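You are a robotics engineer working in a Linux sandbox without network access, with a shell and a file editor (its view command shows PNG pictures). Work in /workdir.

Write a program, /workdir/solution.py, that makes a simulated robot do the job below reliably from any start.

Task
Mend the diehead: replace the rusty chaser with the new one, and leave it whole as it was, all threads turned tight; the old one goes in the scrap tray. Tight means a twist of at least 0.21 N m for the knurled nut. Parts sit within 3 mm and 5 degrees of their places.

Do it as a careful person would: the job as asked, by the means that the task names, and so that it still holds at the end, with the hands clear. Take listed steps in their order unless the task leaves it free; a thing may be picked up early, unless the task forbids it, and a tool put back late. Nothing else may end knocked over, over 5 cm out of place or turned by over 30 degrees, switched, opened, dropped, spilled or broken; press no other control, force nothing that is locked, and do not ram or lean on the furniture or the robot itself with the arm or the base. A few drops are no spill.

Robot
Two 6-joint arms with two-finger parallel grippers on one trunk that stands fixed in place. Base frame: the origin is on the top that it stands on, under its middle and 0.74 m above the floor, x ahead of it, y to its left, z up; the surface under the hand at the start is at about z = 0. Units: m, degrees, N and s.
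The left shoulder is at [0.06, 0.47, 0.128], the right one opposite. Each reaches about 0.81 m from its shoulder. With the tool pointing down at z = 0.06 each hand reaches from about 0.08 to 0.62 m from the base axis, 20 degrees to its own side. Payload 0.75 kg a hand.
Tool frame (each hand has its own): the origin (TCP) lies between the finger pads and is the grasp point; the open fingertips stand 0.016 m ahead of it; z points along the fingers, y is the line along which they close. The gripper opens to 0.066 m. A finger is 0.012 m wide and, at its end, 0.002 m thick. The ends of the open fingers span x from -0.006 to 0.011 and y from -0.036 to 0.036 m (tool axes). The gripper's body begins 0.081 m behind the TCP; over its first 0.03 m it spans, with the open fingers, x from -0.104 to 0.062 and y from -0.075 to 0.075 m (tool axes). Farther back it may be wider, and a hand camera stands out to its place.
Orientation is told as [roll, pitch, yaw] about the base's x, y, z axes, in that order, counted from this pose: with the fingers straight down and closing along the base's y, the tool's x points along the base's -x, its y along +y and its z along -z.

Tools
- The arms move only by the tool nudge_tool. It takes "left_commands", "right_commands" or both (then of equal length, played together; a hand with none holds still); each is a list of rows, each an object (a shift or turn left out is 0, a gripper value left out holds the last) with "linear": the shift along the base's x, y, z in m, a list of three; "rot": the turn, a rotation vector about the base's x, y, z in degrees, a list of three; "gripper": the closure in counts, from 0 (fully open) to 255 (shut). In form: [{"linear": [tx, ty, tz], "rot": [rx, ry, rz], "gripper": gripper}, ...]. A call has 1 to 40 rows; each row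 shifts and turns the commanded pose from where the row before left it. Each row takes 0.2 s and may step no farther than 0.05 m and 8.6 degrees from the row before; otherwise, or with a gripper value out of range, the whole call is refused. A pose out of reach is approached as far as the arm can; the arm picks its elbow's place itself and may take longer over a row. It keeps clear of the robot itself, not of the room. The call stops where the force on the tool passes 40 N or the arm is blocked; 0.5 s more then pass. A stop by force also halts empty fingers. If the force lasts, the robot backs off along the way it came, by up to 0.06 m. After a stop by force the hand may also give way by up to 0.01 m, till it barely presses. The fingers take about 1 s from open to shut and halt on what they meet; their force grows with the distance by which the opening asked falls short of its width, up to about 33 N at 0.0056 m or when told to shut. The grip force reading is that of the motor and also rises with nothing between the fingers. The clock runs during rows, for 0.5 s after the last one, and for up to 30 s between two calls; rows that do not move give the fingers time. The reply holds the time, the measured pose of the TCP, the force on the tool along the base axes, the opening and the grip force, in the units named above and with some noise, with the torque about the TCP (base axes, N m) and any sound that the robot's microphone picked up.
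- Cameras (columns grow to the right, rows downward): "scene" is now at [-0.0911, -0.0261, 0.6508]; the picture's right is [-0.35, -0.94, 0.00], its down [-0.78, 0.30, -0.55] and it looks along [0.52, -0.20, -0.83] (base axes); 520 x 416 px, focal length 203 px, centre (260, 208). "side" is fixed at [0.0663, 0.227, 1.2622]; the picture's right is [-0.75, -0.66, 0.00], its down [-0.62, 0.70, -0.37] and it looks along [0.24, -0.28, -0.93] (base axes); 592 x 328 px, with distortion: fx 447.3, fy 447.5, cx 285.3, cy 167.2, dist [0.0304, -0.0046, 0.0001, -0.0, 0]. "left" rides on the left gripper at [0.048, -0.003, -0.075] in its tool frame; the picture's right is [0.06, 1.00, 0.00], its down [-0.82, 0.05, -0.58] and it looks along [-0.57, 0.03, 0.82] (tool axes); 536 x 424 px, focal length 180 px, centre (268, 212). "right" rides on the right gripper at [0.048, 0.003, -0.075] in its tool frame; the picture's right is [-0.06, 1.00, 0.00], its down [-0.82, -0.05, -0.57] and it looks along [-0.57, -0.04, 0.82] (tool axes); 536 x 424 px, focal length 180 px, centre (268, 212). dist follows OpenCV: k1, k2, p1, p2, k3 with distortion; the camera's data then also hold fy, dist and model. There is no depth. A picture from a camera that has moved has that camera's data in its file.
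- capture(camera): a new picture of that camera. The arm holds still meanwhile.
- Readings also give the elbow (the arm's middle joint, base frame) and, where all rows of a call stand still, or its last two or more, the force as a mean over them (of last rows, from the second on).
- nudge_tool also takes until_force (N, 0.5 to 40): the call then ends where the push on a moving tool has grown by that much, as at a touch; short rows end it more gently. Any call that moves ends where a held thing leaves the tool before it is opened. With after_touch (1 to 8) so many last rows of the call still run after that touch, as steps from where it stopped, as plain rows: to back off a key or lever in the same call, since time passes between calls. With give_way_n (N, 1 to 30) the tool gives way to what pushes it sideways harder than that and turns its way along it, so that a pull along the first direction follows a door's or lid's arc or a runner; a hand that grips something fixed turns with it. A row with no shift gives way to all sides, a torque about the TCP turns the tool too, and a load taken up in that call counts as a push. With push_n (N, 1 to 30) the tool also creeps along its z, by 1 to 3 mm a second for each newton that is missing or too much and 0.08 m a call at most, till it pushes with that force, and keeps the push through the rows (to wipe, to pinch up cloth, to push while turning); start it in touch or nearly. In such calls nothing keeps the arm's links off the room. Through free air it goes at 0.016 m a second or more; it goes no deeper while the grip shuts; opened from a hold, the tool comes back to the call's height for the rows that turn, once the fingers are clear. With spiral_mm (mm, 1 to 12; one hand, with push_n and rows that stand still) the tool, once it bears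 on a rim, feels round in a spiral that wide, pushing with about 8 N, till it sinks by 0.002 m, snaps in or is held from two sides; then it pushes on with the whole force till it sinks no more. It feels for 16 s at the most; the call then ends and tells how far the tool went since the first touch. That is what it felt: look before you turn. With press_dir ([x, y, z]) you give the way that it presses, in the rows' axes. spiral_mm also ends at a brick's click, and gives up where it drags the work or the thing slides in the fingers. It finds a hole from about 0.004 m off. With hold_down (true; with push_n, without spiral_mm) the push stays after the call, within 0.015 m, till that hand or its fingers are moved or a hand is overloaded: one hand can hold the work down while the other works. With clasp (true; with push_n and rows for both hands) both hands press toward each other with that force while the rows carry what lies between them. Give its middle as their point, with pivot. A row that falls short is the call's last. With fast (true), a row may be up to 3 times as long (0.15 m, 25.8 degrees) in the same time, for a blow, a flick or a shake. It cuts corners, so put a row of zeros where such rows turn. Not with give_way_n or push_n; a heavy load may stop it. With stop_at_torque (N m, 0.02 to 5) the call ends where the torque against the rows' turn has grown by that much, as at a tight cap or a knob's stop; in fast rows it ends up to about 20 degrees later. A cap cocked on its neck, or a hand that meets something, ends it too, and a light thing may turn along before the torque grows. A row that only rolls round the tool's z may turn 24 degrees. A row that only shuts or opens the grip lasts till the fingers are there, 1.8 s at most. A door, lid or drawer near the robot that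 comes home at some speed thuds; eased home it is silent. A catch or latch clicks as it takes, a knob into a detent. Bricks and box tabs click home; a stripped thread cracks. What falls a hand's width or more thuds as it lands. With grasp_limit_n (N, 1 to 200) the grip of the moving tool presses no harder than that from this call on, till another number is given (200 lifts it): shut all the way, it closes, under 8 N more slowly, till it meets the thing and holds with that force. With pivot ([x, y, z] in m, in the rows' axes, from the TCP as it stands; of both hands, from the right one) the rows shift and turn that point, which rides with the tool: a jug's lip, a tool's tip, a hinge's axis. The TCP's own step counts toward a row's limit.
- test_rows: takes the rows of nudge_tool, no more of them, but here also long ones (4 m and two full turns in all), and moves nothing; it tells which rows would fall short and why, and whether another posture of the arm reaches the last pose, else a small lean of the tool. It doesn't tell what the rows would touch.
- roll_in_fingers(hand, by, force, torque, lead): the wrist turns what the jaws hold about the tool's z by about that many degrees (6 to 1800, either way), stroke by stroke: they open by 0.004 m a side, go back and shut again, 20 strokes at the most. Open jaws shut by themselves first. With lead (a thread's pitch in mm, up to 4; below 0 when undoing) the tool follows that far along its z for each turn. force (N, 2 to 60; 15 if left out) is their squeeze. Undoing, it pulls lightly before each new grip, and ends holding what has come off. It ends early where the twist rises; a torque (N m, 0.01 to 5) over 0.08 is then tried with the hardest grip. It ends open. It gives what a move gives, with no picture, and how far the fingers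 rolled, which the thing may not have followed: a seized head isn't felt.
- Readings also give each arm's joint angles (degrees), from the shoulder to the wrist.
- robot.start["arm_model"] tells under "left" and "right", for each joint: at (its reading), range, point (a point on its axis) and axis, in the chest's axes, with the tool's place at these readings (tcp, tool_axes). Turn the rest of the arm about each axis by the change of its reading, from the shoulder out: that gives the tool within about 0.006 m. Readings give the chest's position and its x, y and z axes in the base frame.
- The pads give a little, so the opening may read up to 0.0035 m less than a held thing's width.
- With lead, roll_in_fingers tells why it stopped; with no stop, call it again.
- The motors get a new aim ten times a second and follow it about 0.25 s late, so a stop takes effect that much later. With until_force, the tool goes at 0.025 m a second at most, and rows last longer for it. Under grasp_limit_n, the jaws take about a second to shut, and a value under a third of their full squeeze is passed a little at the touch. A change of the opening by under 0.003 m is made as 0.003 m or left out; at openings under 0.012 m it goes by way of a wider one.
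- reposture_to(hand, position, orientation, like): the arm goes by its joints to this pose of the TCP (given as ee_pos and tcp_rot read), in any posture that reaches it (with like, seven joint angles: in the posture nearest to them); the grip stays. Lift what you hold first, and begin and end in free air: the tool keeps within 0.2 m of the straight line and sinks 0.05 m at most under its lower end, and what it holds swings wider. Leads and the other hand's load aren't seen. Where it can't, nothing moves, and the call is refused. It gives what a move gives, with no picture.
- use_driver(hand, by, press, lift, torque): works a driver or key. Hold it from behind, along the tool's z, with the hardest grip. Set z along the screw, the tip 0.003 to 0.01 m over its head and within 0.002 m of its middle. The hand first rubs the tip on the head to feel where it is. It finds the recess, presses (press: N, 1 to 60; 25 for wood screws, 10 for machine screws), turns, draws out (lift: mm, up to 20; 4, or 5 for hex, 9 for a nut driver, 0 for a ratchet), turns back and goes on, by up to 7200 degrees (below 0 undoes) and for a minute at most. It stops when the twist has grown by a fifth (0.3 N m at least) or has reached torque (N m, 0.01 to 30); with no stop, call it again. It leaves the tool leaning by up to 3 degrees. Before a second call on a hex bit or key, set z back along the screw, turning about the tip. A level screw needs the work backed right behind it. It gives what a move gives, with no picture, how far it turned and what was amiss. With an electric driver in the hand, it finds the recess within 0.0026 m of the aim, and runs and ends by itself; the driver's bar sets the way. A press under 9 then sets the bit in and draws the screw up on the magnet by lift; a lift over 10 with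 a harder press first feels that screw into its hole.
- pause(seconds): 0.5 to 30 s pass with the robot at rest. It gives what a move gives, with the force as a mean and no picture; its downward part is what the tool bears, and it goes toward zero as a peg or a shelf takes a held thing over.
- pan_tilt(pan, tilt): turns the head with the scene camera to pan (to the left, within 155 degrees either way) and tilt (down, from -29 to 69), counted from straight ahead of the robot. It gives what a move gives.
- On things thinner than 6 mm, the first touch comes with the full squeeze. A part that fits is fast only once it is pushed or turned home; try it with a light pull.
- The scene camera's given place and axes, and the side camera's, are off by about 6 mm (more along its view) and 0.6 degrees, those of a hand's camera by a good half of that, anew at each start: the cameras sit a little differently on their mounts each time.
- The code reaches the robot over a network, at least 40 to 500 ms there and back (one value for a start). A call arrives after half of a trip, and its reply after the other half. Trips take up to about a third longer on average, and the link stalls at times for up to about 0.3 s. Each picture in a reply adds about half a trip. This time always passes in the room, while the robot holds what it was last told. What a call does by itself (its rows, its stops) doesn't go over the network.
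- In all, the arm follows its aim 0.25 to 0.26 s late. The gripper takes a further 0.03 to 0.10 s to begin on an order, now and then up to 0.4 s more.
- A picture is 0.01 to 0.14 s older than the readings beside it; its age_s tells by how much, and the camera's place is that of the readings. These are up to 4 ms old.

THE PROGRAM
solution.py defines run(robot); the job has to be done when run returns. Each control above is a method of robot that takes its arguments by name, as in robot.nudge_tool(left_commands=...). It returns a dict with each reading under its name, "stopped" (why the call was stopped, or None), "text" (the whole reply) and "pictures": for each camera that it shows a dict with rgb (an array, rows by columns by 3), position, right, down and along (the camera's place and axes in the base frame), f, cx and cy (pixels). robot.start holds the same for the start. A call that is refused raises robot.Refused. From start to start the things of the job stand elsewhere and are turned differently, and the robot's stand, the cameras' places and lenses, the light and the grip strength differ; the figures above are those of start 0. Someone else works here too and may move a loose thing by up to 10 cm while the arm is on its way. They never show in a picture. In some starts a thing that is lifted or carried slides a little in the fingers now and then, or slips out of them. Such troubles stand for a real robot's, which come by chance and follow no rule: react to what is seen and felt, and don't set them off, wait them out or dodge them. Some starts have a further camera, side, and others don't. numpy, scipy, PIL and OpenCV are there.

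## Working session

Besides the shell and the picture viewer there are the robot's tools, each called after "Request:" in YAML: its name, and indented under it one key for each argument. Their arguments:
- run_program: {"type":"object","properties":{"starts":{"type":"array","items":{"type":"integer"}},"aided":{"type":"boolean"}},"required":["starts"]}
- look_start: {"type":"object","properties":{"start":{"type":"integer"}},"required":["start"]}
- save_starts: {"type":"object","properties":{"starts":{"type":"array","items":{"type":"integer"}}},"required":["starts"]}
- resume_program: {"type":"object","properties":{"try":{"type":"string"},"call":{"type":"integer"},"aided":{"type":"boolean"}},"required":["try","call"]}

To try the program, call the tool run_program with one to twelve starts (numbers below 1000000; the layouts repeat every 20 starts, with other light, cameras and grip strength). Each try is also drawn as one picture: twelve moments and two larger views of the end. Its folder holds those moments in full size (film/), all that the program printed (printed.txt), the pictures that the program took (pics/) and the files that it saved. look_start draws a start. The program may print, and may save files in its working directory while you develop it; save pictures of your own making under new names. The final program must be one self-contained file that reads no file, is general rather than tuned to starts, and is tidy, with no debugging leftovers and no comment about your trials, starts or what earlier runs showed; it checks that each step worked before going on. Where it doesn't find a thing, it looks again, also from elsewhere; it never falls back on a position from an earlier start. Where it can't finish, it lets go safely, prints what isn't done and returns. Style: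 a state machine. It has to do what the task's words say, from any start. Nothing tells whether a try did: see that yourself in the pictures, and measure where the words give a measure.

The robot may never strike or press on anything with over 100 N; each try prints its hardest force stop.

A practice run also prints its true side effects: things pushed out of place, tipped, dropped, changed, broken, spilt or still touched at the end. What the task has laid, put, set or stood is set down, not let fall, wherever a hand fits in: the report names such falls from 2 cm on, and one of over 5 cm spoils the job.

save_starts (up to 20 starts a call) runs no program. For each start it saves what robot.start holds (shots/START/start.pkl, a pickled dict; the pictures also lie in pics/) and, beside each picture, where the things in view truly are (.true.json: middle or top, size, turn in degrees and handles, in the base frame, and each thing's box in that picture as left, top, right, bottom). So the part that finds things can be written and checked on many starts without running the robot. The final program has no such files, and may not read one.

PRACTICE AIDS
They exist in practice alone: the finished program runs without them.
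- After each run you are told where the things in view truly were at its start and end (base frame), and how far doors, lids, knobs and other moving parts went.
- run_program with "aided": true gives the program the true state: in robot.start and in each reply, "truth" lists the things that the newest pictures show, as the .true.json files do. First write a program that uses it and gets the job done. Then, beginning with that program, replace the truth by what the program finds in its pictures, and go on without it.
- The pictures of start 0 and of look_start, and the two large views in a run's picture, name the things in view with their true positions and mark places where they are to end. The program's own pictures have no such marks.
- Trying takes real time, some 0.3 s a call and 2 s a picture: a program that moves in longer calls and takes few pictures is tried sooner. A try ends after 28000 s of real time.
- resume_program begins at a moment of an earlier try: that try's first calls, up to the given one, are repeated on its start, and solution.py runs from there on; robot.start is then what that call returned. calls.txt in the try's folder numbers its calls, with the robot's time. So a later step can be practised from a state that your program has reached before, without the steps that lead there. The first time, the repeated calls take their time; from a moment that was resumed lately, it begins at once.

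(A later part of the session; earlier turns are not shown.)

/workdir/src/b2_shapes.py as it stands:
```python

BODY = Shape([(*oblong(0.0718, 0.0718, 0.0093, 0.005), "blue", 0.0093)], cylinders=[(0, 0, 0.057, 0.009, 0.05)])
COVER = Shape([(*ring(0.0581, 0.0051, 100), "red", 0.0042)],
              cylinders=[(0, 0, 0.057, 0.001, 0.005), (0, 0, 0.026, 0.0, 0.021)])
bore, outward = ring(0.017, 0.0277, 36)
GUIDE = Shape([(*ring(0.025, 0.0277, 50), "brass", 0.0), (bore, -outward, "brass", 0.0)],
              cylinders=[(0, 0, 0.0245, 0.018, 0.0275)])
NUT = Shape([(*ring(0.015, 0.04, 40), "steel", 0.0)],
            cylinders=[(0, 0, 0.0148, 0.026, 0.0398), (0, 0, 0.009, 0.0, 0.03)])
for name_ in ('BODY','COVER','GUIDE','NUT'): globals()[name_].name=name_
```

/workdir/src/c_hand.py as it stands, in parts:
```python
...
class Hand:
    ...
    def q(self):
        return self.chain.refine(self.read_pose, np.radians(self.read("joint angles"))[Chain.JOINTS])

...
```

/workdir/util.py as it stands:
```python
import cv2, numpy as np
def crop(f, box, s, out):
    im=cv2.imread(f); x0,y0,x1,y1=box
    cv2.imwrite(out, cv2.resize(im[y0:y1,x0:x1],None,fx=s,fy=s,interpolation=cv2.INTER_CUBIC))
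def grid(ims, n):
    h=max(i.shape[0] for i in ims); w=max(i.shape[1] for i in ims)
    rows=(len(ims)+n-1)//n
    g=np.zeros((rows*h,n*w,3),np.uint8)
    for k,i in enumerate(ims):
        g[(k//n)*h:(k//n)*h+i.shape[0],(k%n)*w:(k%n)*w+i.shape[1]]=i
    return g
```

Request:
run_program:
  starts: [0,7]

```text
start 0: the program crashed; ended at 133 s after 110 calls; force stops 0; side effects: none; picture: runs/005_start0/film.png
truly, at the start (base frame, m): chaser middle [0.381, -0.091, 0.045], turned -45.0 degrees; chaser middle [0.381, -0.043, 0.045], turned 45.0 degrees; new chaser middle [0.265, -0.078, 0.015], turned -21.0 degrees; die head cover middle [0.357, -0.067, 0.07], turned -90.0 degrees; pipe guide middle [0.357, -0.067, 0.077], turned -90.0 degrees; knurled nut middle [0.357, -0.022, 0.086], turned -90.0 degrees; knurled nut middle [0.357, -0.112, 0.086], turned -90.0 degrees; scrap tray top [0.405, -0.219, 0.004], turned 15.0 degrees; stop rod middle [0.424, 0.15, 0.059], turned -90.0 degrees; taper shank middle [0.337, 0.19, 0.047], turned -90.0 degrees; planet pin middle [0.25, 0.135, 0.036], turned -90.0 degrees; planet pin middle [0.25, 0.182, 0.036], turned -90.0 degrees; sun gear spindle middle [0.424, 0.23, 0.058], turned -90.0 degrees; scrap tray middle [0.405, -0.219, 0.015], turned 15.0 degrees; planet pin middle [0.25, 0.229, 0.036], turned -90.0 degrees; blue banded die middle [0.27, -0.36, 0.011], turned -90.0 degrees
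truly, at the end (base frame, m): chaser middle [0.381, -0.091, 0.045], turned -45.0 degrees; new chaser middle [0.265, -0.078, 0.015], turned -21.0 degrees; chaser middle [0.333, -0.091, 0.045], turned -135.0 degrees; die head cover middle [0.357, -0.067, 0.07], turned -90.0 degrees; pipe guide middle [0.357, -0.067, 0.077], turned -90.0 degrees; knurled nut middle [0.357, -0.022, 0.086], turned -90.0 degrees; knurled nut middle [0.357, -0.112, 0.086], turned -90.0 degrees; scrap tray top [0.405, -0.219, 0.004], turned 15.0 degrees; stop rod middle [0.424, 0.15, 0.059], turned -90.0 degrees; red ringed tap middle [0.272, -0.444, 0.054], turned -90.0 degrees; blue banded die middle [0.27, -0.36, 0.011], turned -90.0 degrees; blue ringed tap middle [0.337, -0.444, 0.064], turned -90.0 degrees; taper shank middle [0.337, 0.19, 0.047], turned -90.0 degrees; planet pin middle [0.25, 0.135, 0.036], turned -90.0 degrees; red banded die middle [0.344, -0.36, 0.007], turned -90.0 degrees; planet pin middle [0.25, 0.182, 0.036], turned -90.0 degrees
Traceback (most recent call last):
  File "solution.py", line 620, in run
    h=Hand(link,side,origin); h.band*=1e-9
  File "solution.py", line 338, in __init__
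    self.chain = Chain(link.reading, side)
                 ~~~~~^^^^^^^^^^^^^^^^^^^^
  File "solution.py", line 83, in __init__
    model = start["arm_model"][side]
            ~~~~~^^^^^^^^^^^^^
KeyError: 'arm_model'

start 7: the program crashed; ended at 135 s after 110 calls; force stops 0; side effects: none; picture: runs/005_start7/film.png
truly, at the start (base frame, m): chaser middle [0.381, 0.009, 0.045], turned -45.0 degrees; chaser middle [0.381, 0.057, 0.045], turned 45.0 degrees; new chaser middle [0.253, 0.143, 0.015], turned -32.0 degrees; die head cover middle [0.357, 0.033, 0.07], turned -90.0 degrees; pipe guide middle [0.357, 0.033, 0.077], turned -90.0 degrees; knurled nut middle [0.357, 0.078, 0.086], turned -90.0 degrees; knurled nut middle [0.357, -0.012, 0.086], turned -90.0 degrees; scrap tray top [0.229, -0.139, 0.004], turned -81.0 degrees; planet pin middle [0.25, 0.235, 0.036], turned -90.0 degrees; stop rod middle [0.424, 0.25, 0.059], turned -90.0 degrees; taper shank middle [0.337, 0.29, 0.047], turned -90.0 degrees; planet pin middle [0.25, 0.282, 0.036], turned -90.0 degrees; planet pin middle [0.25, 0.329, 0.036], turned -90.0 degrees; scrap tray middle [0.229, -0.139, 0.015], turned -81.0 degrees; sun gear spindle middle [0.424, 0.33, 0.058], turned -90.0 degrees; red banded die middle [0.345, -0.26, 0.007], turned -90.0 degrees
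truly, at the end (base frame, m): chaser middle [0.381, 0.009, 0.045], turned -45.0 degrees; chaser middle [0.381, 0.057, 0.045], turned 45.0 degrees; new chaser middle [0.253, 0.143, 0.015], turned -32.0 degrees; chaser middle [0.333, 0.009, 0.045], turned -135.0 degrees; die head cover middle [0.357, 0.033, 0.07], turned -90.0 degrees; pipe guide middle [0.357, 0.033, 0.077], turned -90.0 degrees; knurled nut middle [0.357, 0.078, 0.086], turned -90.0 degrees; knurled nut middle [0.357, -0.012, 0.086], turned -90.0 degrees; scrap tray top [0.229, -0.139, 0.004], turned -81.0 degrees; red ringed tap middle [0.272, -0.344, 0.054], turned -90.0 degrees; blue ringed tap middle [0.337, -0.344, 0.064], turned -90.0 degrees; blue banded die middle [0.27, -0.26, 0.011], turned -90.0 degrees; planet pin middle [0.25, 0.235, 0.036], turned -90.0 degrees; stop rod middle [0.424, 0.25, 0.059], turned -90.0 degrees; taper shank middle [0.337, 0.29, 0.047], turned -90.0 degrees; red banded die middle [0.345, -0.26, 0.007], turned -90.0 degrees
Traceback (most recent call last):
  File "solution.py", line 620, in run
    h=Hand(link,side,origin); h.band*=1e-9
  File "solution.py", line 338, in __init__
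    self.chain = Chain(link.reading, side)
                 ~~~~~^^^^^^^^^^^^^^^^^^^^
  File "solution.py", line 83, in __init__
    model = start["arm_model"][side]
            ~~~~~^^^^^^^^^^^^^
KeyError: 'arm_model'
```

```bash
cd /workdir; sed -i 's/Chain(link.reading, side)/Chain(link.robot.start, side)/' src/c_hand.py; cat > mk.sh <<'E'
cat src/a_geom.py src/b_vision.py src/b2_shapes.py src/c_hand.py src/dbg.py src/$1.py > solution.py; python3 -m py_compile solution.py
E
sh mk.sh e3
```

```text
(no output)
```

Request:
run_program:
  starts: [0,7]
  aided: true

```text
start 0: the program ran to its end; ended at 206 s after 165 calls; force stops 0; side effects: none; picture: runs/006_start0/film.png
truly, at the start (base frame, m): chaser middle [0.381, -0.091, 0.045], turned -45.0 degrees; chaser middle [0.381, -0.043, 0.045], turned 45.0 degrees; new chaser middle [0.265, -0.078, 0.015], turned -21.0 degrees; die head cover middle [0.357, -0.067, 0.07], turned -90.0 degrees; pipe guide middle [0.357, -0.067, 0.077], turned -90.0 degrees; knurled nut middle [0.357, -0.022, 0.086], turned -90.0 degrees; knurled nut middle [0.357, -0.112, 0.086], turned -90.0 degrees; scrap tray top [0.405, -0.219, 0.004], turned 15.0 degrees; stop rod middle [0.424, 0.15, 0.059], turned -90.0 degrees; taper shank middle [0.337, 0.19, 0.047], turned -90.0 degrees; planet pin middle [0.25, 0.135, 0.036], turned -90.0 degrees; planet pin middle [0.25, 0.182, 0.036], turned -90.0 degrees; sun gear spindle middle [0.424, 0.23, 0.058], turned -90.0 degrees; scrap tray middle [0.405, -0.219, 0.015], turned 15.0 degrees; planet pin middle [0.25, 0.229, 0.036], turned -90.0 degrees; blue banded die middle [0.27, -0.36, 0.011], turned -90.0 degrees
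truly, at the end (base frame, m): chaser middle [0.381, -0.091, 0.045], turned -45.0 degrees; new chaser middle [0.265, -0.078, 0.015], turned -21.0 degrees; chaser middle [0.333, -0.091, 0.045], turned -135.0 degrees; die head cover middle [0.357, -0.067, 0.07], turned -90.0 degrees; pipe guide middle [0.357, -0.067, 0.077], turned -90.0 degrees; knurled nut middle [0.357, -0.022, 0.086], turned -90.0 degrees; knurled nut middle [0.357, -0.112, 0.086], turned -90.0 degrees; scrap tray top [0.405, -0.219, 0.004], turned 15.0 degrees; planet pin middle [0.25, 0.229, 0.036], turned -90.0 degrees; rod buffer middle [0.25, 0.282, 0.023], turned -90.0 degrees; red ringed tap middle [0.272, -0.444, 0.054], turned -90.0 degrees; blue banded die middle [0.27, -0.36, 0.011], turned -90.0 degrees; thrust collar middle [0.25, 0.338, 0.016], turned -90.0 degrees; blue ringed tap middle [0.337, -0.444, 0.064], turned -90.0 degrees; planet pin middle [0.25, 0.182, 0.036], turned -90.0 degrees; flanged bush middle [0.25, 0.396, 0.021], turned -90.0 degrees

start 7: the program ran to its end; ended at 210 s after 165 calls; force stops 0; side effects: none; picture: runs/006_start7/film.png
truly, at the start (base frame, m): chaser middle [0.381, 0.009, 0.045], turned -45.0 degrees; chaser middle [0.381, 0.057, 0.045], turned 45.0 degrees; new chaser middle [0.253, 0.143, 0.015], turned -32.0 degrees; die head cover middle [0.357, 0.033, 0.07], turned -90.0 degrees; pipe guide middle [0.357, 0.033, 0.077], turned -90.0 degrees; knurled nut middle [0.357, 0.078, 0.086], turned -90.0 degrees; knurled nut middle [0.357, -0.012, 0.086], turned -90.0 degrees; scrap tray top [0.229, -0.139, 0.004], turned -81.0 degrees; planet pin middle [0.25, 0.235, 0.036], turned -90.0 degrees; stop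 rod middle [0.424, 0.25, 0.059], turned -90.0 degrees; taper shank middle [0.337, 0.29, 0.047], turned -90.0 degrees; planet pin middle [0.25, 0.282, 0.036], turned -90.0 degrees; planet pin middle [0.25, 0.329, 0.036], turned -90.0 degrees; scrap tray middle [0.229, -0.139, 0.015], turned -81.0 degrees; sun gear spindle middle [0.424, 0.33, 0.058], turned -90.0 degrees; red banded die middle [0.345, -0.26, 0.007], turned -90.0 degrees
truly, at the end (base frame, m): chaser middle [0.381, 0.009, 0.045], turned -45.0 degrees; chaser middle [0.381, 0.057, 0.045], turned 45.0 degrees; new chaser middle [0.253, 0.143, 0.015], turned -32.0 degrees; chaser middle [0.333, 0.009, 0.045], turned -135.0 degrees; die head cover middle [0.357, 0.033, 0.07], turned -90.0 degrees; pipe guide middle [0.357, 0.033, 0.077], turned -90.0 degrees; knurled nut middle [0.357, 0.078, 0.086], turned -90.0 degrees; knurled nut middle [0.357, -0.012, 0.086], turned -90.0 degrees; scrap tray top [0.229, -0.139, 0.004], turned -81.0 degrees; red ringed tap middle [0.272, -0.344, 0.054], turned -90.0 degrees; blue ringed tap middle [0.337, -0.344, 0.064], turned -90.0 degrees; planet pin middle [0.25, 0.282, 0.036], turned -90.0 degrees; planet pin middle [0.25, 0.329, 0.036], turned -90.0 degrees; planet pin middle [0.25, 0.235, 0.036], turned -90.0 degrees; taper shank middle [0.337, 0.29, 0.047], turned -90.0 degrees; blue banded die middle [0.27, -0.26, 0.011], turned -90.0 degrees
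```

```bash
cd /workdir; cat > an3.py <<'E'
import pickle,numpy as np
np.set_printoptions(precision=2,suppress=True,linewidth=200)
for run in ('006_start0','006_start7'):
    o=pickle.load(open(f'runs/{run}/sysid.pkl','rb'))
    for j in range(5):
        S=o[j*11:j*11+11]; c=np.degrees([s[1] for s in S]); q=np.degrees([s[2] for s in S])
        print(run,j,'cmd',c[:,j]-c[-1,j]); print('             q  ',q[:,j]-c[-1,j],' others ptp',np.ptp(q,axis=0))
E
python3 an3.py
```

```text
006_start0 0 cmd [ 2.   1.7  1.4  1.1  0.8  0.5  0.2  1.4  0.2 -2.   0. ]
             q   [ 2.01  1.99  1.6   1.43  0.78  0.58  0.37  1.16  0.17 -1.94 -0.09]  others ptp [3.94 0.08 0.52 0.27 0.36 0.27]
006_start0 1 cmd [ 2.   1.7  1.4  1.1  0.8  0.5  0.2  1.4  0.2 -2.   0. ]
             q   [ 1.35  1.35  1.34  1.38  1.4   1.4   0.93  0.92  0.91 -1.48 -0.78]  others ptp [0.08 2.87 0.12 0.18 0.44 0.09]
006_start0 2 cmd [ 2.   1.7  1.4  1.1  0.8  0.5  0.2  1.4  0.2 -2.   0. ]
             q   [ 2.25  2.26  2.24  2.21  1.74  1.5   0.99  1.67  1.   -1.13  0.36]  others ptp [0.02 0.3  3.38 0.12 0.14 0.04]
006_start0 3 cmd [ 2.   1.7  1.4  1.1  0.8  0.5  0.2  1.4  0.2 -2.   0. ]
             q   [ 1.91  1.72  1.72  1.41  1.06  0.76  0.57  1.29  0.66 -1.68 -0.06]  others ptp [0.04 0.06 0.08 3.59 0.24 0.13]
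006_start0 4 cmd [ 2.   1.7  1.4  1.1  0.8  0.5  0.2  1.4  0.2 -2.   0. ]
             q   [ 1.65  1.65  1.65  1.24  0.79  0.79  0.36  1.16  0.27 -1.91 -0.48]  others ptp [0.1  0.04 0.06 0.13 3.57 0.09]
006_start7 0 cmd [ 2.   1.7  1.4  1.1  0.8  0.5  0.2  1.4  0.2 -2.   0. ]
             q   [ 1.8   1.79  1.56  1.28  0.94  0.63  0.34  1.2   0.31 -2.09 -0.28]  others ptp [3.88 0.2  0.12 0.18 0.29 0.39]
006_start7 1 cmd [ 2.   1.7  1.4  1.1  0.8  0.5  0.2  1.4  0.2 -2.   0. ]
             q   [ 0.53  0.53  0.54  0.53  0.55  0.55  0.51  0.51  0.5  -1.65 -0.85]  others ptp [0.08 2.2  0.06 0.24 0.3  0.36]
006_start7 2 cmd [ 2.   1.7  1.4  1.1  0.8  0.5  0.2  1.4  0.2 -2.   0. ]
             q   [ 2.04  2.04  2.1   2.04  1.83  1.37  1.23  1.75  1.04 -1.11  0.2 ]  others ptp [0.05 0.09 3.22 0.24 0.18 0.07]
006_start7 3 cmd [ 2.   1.7  1.4  1.1  0.8  0.5  0.2  1.4  0.2 -2.   0. ]
             q   [ 1.88  1.93  1.7   1.45  1.17  0.81  0.59  1.3   0.54 -1.56  0.01]  others ptp [0.04 0.07 0.11 3.5  0.17 0.15]
006_start7 4 cmd [ 2.   1.7  1.4  1.1  0.8  0.5  0.2  1.4  0.2 -2.   0. ]
             q   [ 1.66  1.81  1.64  1.52  0.85  0.87  0.23  0.95  0.45 -1.97 -0.25]  others ptp [0.02 0.06 0.12 0.15 3.79 0.25]
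```

```bash
cd /workdir; cat > an3.py <<'E'
import pickle,numpy as np,cv2
from util import grid
np.set_printoptions(precision=2,suppress=True,linewidth=200)
ims=[]
for run in ('006_start0','006_start7'):
    o=pickle.load(open(f'runs/{run}/sysid.pkl','rb'))
    for S in (o[55:108],o[108:]):
        c=np.degrees([s[1] for s in S]); q=np.degrees([s[2] for s in S]); n=np.array([s[3] for s in S])[1:]
        for j in range(6):
            x=c[1:,j]-q[:-1,j]; y=c[1:,j]-q[1:,j]
            im=np.full((260,260,3),255,np.uint8)
            for k in np.arange(-2,2.1,.5):
                col=(200,200,200) if k else (100,100,100)
                cv2.line(im,(int(130+k*55),0),(int(130+k*55),260),col);cv2.line(im,(0,int(130+k*80)),(260,int(130+k*80)),col)
            for a,b,m in zip(x,y,n): cv2.circle(im,(int(130+a*55),int(130-b*80)),2,(255,0,0) if m==1 else (0,0,255),-1)
            ims.append(im)
cv2.imwrite('v/a.png',grid(ims,6))
E
python3 an3.py
```

```text
(no output)
```

View /workdir/v/a.png

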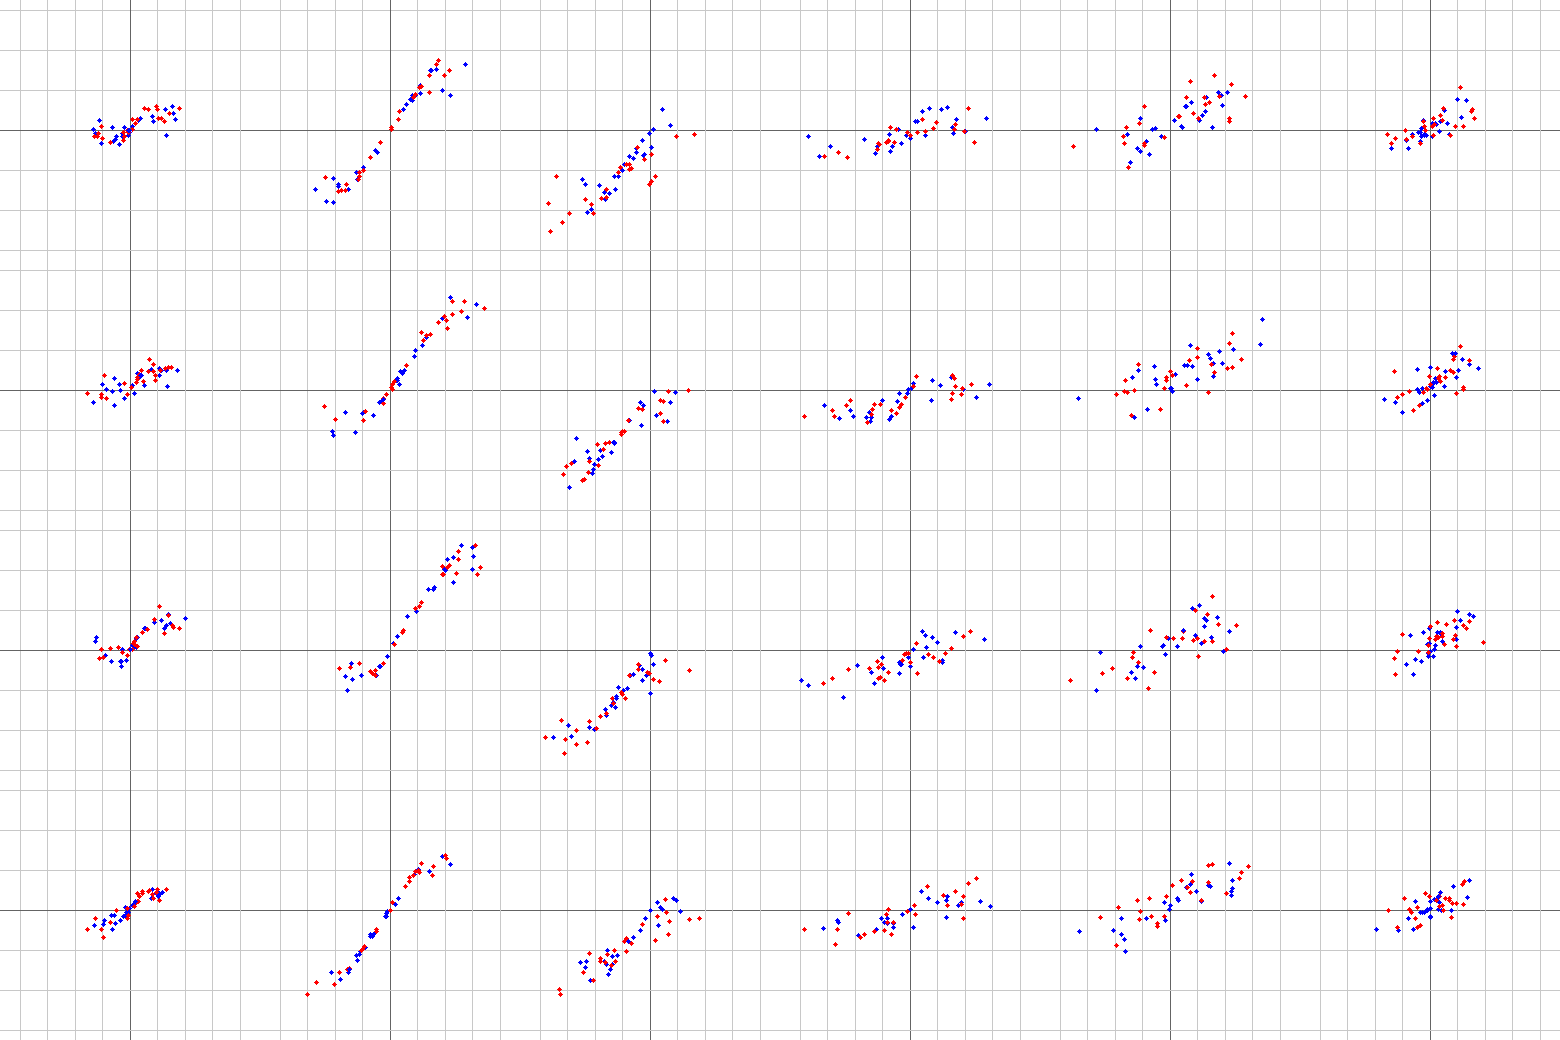

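```bash
cd /workdir && ls && cat mk.sh && cat src/a_geom.py && cat src/b_vision.py
```

```text
D.pkl
__pycache__
an1.py
an2.py
an3.py
mk.sh
pics
runs
shots
show.py
solution.py
src
start0
t1.py
t2.py
t3.py
t4.py
t5.py
util.py
v
vis0.py
vis1.py
cat src/a_geom.py src/b_vision.py src/b2_shapes.py src/c_hand.py src/dbg.py src/$1.py > solution.py; python3 -m py_compile solution.py
import cv2
import numpy as np
from scipy.spatial.transform import Rotation

# ---------------------------------------------------------------- geometry

UP = np.array([0.0, 0.0, 1.0])
FINGERS_DOWN = np.diag([-1.0, 1.0, -1.0])


def frame(rot=None, pos=(0.0, 0.0, 0.0)):
    m = np.eye(4)
    if rot is not None:
        m[:3, :3] = rot
    m[:3, 3] = pos
    return m


def inverse(m):
    return frame(m[:3, :3].T, -m[:3, :3].T @ m[:3, 3])


def apply(m, points):
    return np.asarray(points, float) @ m[:3, :3].T + m[:3, 3]


def turn(vector):
    return cv2.Rodrigues(np.asarray(vector, float))[0]


def turn_of(rot):
    return Rotation.from_matrix(rot).as_rotvec()


def nudged(m, twist):
    """The pose m, shifted by twist[:3] and turned about its own origin by twist[3:]."""
    return frame(turn(twist[3:]) @ m[:3, :3], m[:3, 3] + twist[:3])


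def gap(a, b):
    """The twist that takes pose b to pose a."""
    return np.r_[a[:3, 3] - b[:3, 3], turn_of(a[:3, :3] @ b[:3, :3].T)]


def raised(m, dz):
    return frame(m[:3, :3], m[:3, 3] + dz * UP)


def upright(x, y, z=0.0, yaw=0.0):
    return frame(turn(UP * yaw), (x, y, z))


def pointing_down(x, y, z, yaw=0.0):
    return frame(turn(UP * yaw) @ FINGERS_DOWN, (x, y, z))


def yaw_of(m):
    return np.arctan2(-m[0, 1], m[1, 1])


def tilt_of(m):
    return np.arccos(min(1.0, abs(m[2, 2])))


def wrap(angle, period=2 * np.pi):
    return (angle + period / 2) % period - period / 2


def norm(v):
    return float(np.linalg.norm(v))


def ramp(x, low, high):
    return np.clip((x - low) / (high - low), 0.0, 1.0)


class Chain:
    """Nominal kinematics of one arm, in the base frame."""

    JOINTS = [0, 1, 3, 4, 5, 6]

    def __init__(self, start, side):
        model = start["arm_model"][side]
        chest = frame(np.array(start["chest axes"], float).T, start["chest position"])
        self.at = np.radians(model["at"])[self.JOINTS]
        self.limits = np.radians(model["range"])[self.JOINTS]
        self.points = apply(chest, model["point"])[self.JOINTS]
        axes = np.array(model["axis"])[self.JOINTS] @ chest[:3, :3].T
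        self.axes = axes / np.linalg.norm(axes, axis=1)[:, None]
        tool = Rotation.from_matrix(np.array(model["tool_axes"]).T).as_matrix()
        self.tool = chest @ frame(tool, model["tcp"])

    def forward(self, q):
        """Tool pose and Jacobian at the joint angles q."""
        m, axes, points = np.eye(4), np.zeros((6, 3)), np.zeros((6, 3))
        for j in range(6):
            axes[j] = m[:3, :3] @ self.axes[j]
            points[j] = m[:3, :3] @ self.points[j] + m[:3, 3]
            rot = turn(self.axes[j] * (q[j] - self.at[j]))
            m = m @ frame(rot, self.points[j] - rot @ self.points[j])
        m = m @ self.tool
        return m, np.vstack([np.cross(axes, m[:3, 3] - points).T, axes.T])

    def solve(self, goal, q):
        """Joint angles near q for a tool pose, or None if there are none."""
        q = np.array(q, float)
        for _ in range(40):
            m, jac = self.forward(q)
            error = gap(goal, m)
            if np.abs(error).max() < 1e-5:
                return q
            step = np.linalg.solve(jac.T @ jac + 1e-5 * np.eye(6), jac.T @ error)
            q += step * min(1.0, 0.4 / np.abs(step).max())
            q[2] = max(q[2], 0.25)
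        return None

    def refine(self, pose, q):
        """Coarse joint readings, sharpened by the finer reading of the tool's pose."""
        m, jac = self.forward(q)
        weight = np.array([1e8] * 3 + [1e6] * 3)
        lhs = jac.T @ (weight[:, None] * jac) + 3e5 * np.eye(6)
        return q + np.linalg.solve(lhs, jac.T @ (weight * gap(pose, m)))


# ---------------------------------------------------------------- pictures

MAT_COLOUR = np.array([95.0, 130.0, 103.0])


def likeness(kind, rgb):
    """How much (0 to 1) balanced colours look like a material."""
    r, g, b = rgb[..., 0], rgb[..., 1], rgb[..., 2]
    total = r + g + b + 20
    if kind == "red":
        return ramp((r - 1.55 * g) / total, -0.03, 0.06) * ramp(r, 25, 45)
    if kind == "blue":
        return ramp((b - np.maximum(g, r)) / total, 0.02, 0.08)
    if kind == "brass":
        return (ramp((g - b) / total, 0.05, 0.1) * ramp((r - g) / total, 0.0, 0.04)
                * ramp(g / (r + 1), 0.45, 0.6) * ramp(total, 150, 230))
    if kind == "steel":
        return ramp(-(abs(r - g) + abs(g - b)) / total, -0.09, -0.045) * ramp(total, 150, 230)
    return ramp(-total, -130, -80)


class Picture:
    """A camera picture whose colours are balanced on the green bench mat."""

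    def __init__(self, shot):
        rgb = shot["rgb"].astype(np.float32)
        r, g, b = rgb[::3, ::3].reshape(-1, 3).T
        mat = (g > 1.12 * r) & (g > 1.03 * b) & (g > 40) & (r > 0.5 * g) & (b > 0.5 * g)
        if mat.sum() > 200:
            rgb *= (MAT_COLOUR / [np.median(c[mat]) for c in (r, g, b)]).astype(np.float32)
        self.rgb = rgb
        self.f = shot["f"]
        self.centre = np.array([shot["cx"], shot["cy"]]) - 0.5
        axes = np.array([shot["right"], shot["down"], shot["along"]]).T
        self.read_pose = frame(Rotation.from_matrix(axes).as_matrix(), shot["position"])
        self.pose = self.read_pose

    def project(self, points):
        local = (np.asarray(points) - self.pose[:3, 3]) @ self.pose[:3, :3]
        return self.f * local[..., :2] / np.maximum(local[..., 2:], 1e-3) + self.centre

    def on_plane(self, pixels, z):
        """Where the rays through these pixels meet the level plane at height z."""
        flat = (np.asarray(pixels, float) - self.centre) / self.f
        rays = np.concatenate([flat, np.ones_like(flat[..., :1])], axis=-1) @ self.pose[:3, :3].T
        return self.pose[:3, 3] + rays * (z - self.pose[2, 3]) / np.minimum(rays[..., 2:], -1e-3)

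    def sample(self, pixels):
        pixels = pixels.astype(np.float32)
        return cv2.remap(self.rgb, pixels[..., 0], pixels[..., 1], cv2.INTER_LINEAR,
                         borderMode=cv2.BORDER_REPLICATE)

    def within(self, pixels, margin=4):
        return ((pixels > margin) & (pixels < np.array(self.rgb.shape[1::-1]) - 1 - margin)).all(-1)

    def find_edges(self, pixels, normals, kinds, reach):
        """Along each outward normal, the offset at which the material ends, and whether it does."""
        steps = np.arange(-reach - 4, reach + 4.01, 0.5)
        profile = self.sample(pixels[:, None] + steps[None, :, None] * normals[:, None])
        inside = np.zeros(profile.shape[:2])
        for kind in set(kinds):
            inside[kinds == kind] = likeness(kind, profile[kinds == kind])

        def window(values, first, last):
            return np.mean([values[:, 8 + k:len(steps) - 8 + k] for k in range(first, last + 1)], axis=0)

        contrast = np.linalg.norm(window(profile, 1, 2) - window(profile, -2, -1), axis=2)
        beyond = window(inside, 2, 6) * np.where(kinds == "steel", 0.4, 0.95)[:, None]
        score = (window(inside, -6, -2) * (1 - beyond) * np.sqrt(np.minimum(contrast, 60))
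                 * (1 + contrast / 500) * (contrast > 8) * np.exp(-0.5 * (steps[8:-8] / (0.8 * reach)) ** 2))
        rows, best = np.arange(len(pixels)), score.argmax(axis=1)
        near = profile[rows[:, None], best[:, None] + 8 + np.arange(-5, 6)]
        first = near[:, :2].mean(axis=1)
        change = near[:, -2:].mean(axis=1) - first
        share = ((near - first[:, None]) * change[:, None]).sum(2) / ((change ** 2).sum(1)[:, None] + 1e-6)
        offsets = steps[8:-8][best] + 0.5 * (5.5 - np.clip(share, 0, 1).sum(axis=1))
        return offsets, (score[rows, best] > 1.0) & self.within(pixels + offsets[:, None] * normals)


# ---------------------------------------------------------------- models of the parts

def ring(radius, z, count, x=0.0, y=0.0):
    angles = np.linspace(0, 2 * np.pi, count, endpoint=False)
    out = np.c_[np.cos(angles), np.sin(angles), np.zeros(count)]
    return np.array([x, y, z]) + radius * out, out


def oblong(half_x, half_y, z, spacing):
    points, normals = [], []
    for out, half, span in (((1, 0), half_x, half_y), ((-1, 0), half_x, half_y),
                            ((0, 1), half_y, half_x), ((0, -1), half_y, half_x)):
        out = np.array([*out, 0.0])
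        along = np.linspace(-1, 1, int(2 * span / spacing) + 2)[1:-1, None] * span
        points.append(out * half + along * np.cross(UP, out) + z * UP)
        normals.append(np.tile(out, (len(along), 1)))
    return np.vstack(points), np.vstack(normals)


class Shape:
    """Level outlines that a camera can find, and the upright solids that hide things.

    An outline is (points, outward normals, material, depth); where the wall under it
    faces the camera, its silhouette lies lower by that depth.
    """

    def __init__(self, outlines, cylinders=(), boxes=()):
        self.points = np.vstack([o[0] for o in outlines])
        self.normals = np.vstack([o[1] for o in outlines])
        self.kinds = np.concatenate([[o[2]] * len(o[0]) for o in outlines])
        self.depths = np.concatenate([[o[3]] * len(o[0]) for o in outlines])
        self.cylinders, self.boxes = cylinders, boxes

    def edges(self, eye):
        """Points, tangents and outward directions of the outlines as seen from eye."""
        facing = ((eye - self.points) * self.normals).sum(axis=1) > 0
        return (self.points - np.outer(facing * self.depths, UP), np.cross(UP, self.normals), self.normals)

    def hides(self, eye, points):
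        """Whether the solids stand between the eye and each point."""
        ray = eye - points
        ray[np.abs(ray) < 1e-9] = 1e-9
        hidden = np.zeros(len(points), bool)
        for x, y, radius, low, high in self.cylinders:
            rel = points[:, :2] - (x, y)
            a, b = (ray[:, :2] ** 2).sum(1), (rel * ray[:, :2]).sum(1)
            square = b * b - a * ((rel ** 2).sum(1) - radius ** 2)
            root = np.sqrt(np.maximum(square, 0))
            levels = np.sort((np.array([low, high]) - points[:, 2:]) / ray[:, 2:], axis=1)
            enter = np.maximum((-b - root) / a, levels[:, 0])
            leave = np.minimum((-b + root) / a, levels[:, 1])
            hidden |= (square > 0) & (leave > np.maximum(enter, 0.015))
        for low, high in self.boxes:
            ends = np.sort([(np.array(low) - points) / ray, (np.array(high) - points) / ray], axis=0)
            hidden |= ends[1].min(axis=1) > np.maximum(ends[0].max(axis=1), 0.015)
        return hidden


class Fingers:
    """The straight silhouette edges of the two fingers at an opening, in the tool frame."""

    LINES = np.array([[[0.01829, 0.0236, -0.03429], [0.00797, 0.00197, 0.01614]],
                      [[0.00773, -0.00012, 0.01505], [-0.00038, -0.00004, 0.01544]],
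                      [[-0.00195, 0.00014, 0.01442], [-0.02567, 0.00671, -0.05124]]])

    def __init__(self, width):
        self.lines = [(self.LINES + (0, width / 2, 0)) * (1, side, 1) for side in (1, -1)]
        points, tangents, outward = [], [], []
        for side, lines in zip((1, -1), self.lines):
            for (a, b), shares in zip(lines, (np.linspace(0.05, 0.95, 20), np.linspace(0.3, 0.7, 4),
                                              np.linspace(0.05, 0.95, 24))):
                points.append(a + shares[:, None] * (b - a))
                tangents.append(np.tile((b - a) / norm(b - a), (len(shares), 1)))
                outward.append(tangents[-1] * side)
        self.points, self.tangents, self.sense = np.vstack(points), np.vstack(tangents), np.vstack(outward)
        self.kinds = np.array(["dark"] * len(self.points))

    def edges(self, eye):
        return self.points, self.tangents, np.cross(self.points - eye, self.sense)

    def hides(self, eye, points):
        return np.zeros(len(points), bool)

    def shadow(self, picture, tool):
        """Mask of the pixels that the fingers cover, with a small margin."""
        mask = np.zeros(picture.rgb.shape[:2], np.uint8)
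        for side, lines in zip((1, -1), self.lines):
            outer, tip, inner, root = picture.project(apply(tool, [lines[0, 0], *lines[1], lines[2, 1]]))
            bulge = outer + (0, -12)
            corners = [bulge + (600 * side, -30), bulge, outer, tip, inner, inner + 3 * (root - inner),
                       root + (600 * side, 600)]
            cv2.fillPoly(mask, [np.round(corners).astype(np.int32)], 1)
        return cv2.dilate(mask, cv2.getStructuringElement(cv2.MORPH_ELLIPSE, (7, 7))) > 0


class Part:
    """A shape at a pose: in the die head's frame or, if held, in the tool's."""

    def __init__(self, shape, pose, spread=None, held=False):
        self.shape, self.pose, self.held = shape, pose, held
        self.spread = None if spread is None else np.maximum(spread, 1e-6)
        self.shown = self.matched = 0

    @property
    def share(self):
        """The share of its outline in view that was found in the last picture."""
        return self.matched / max(self.shown, 1)
```

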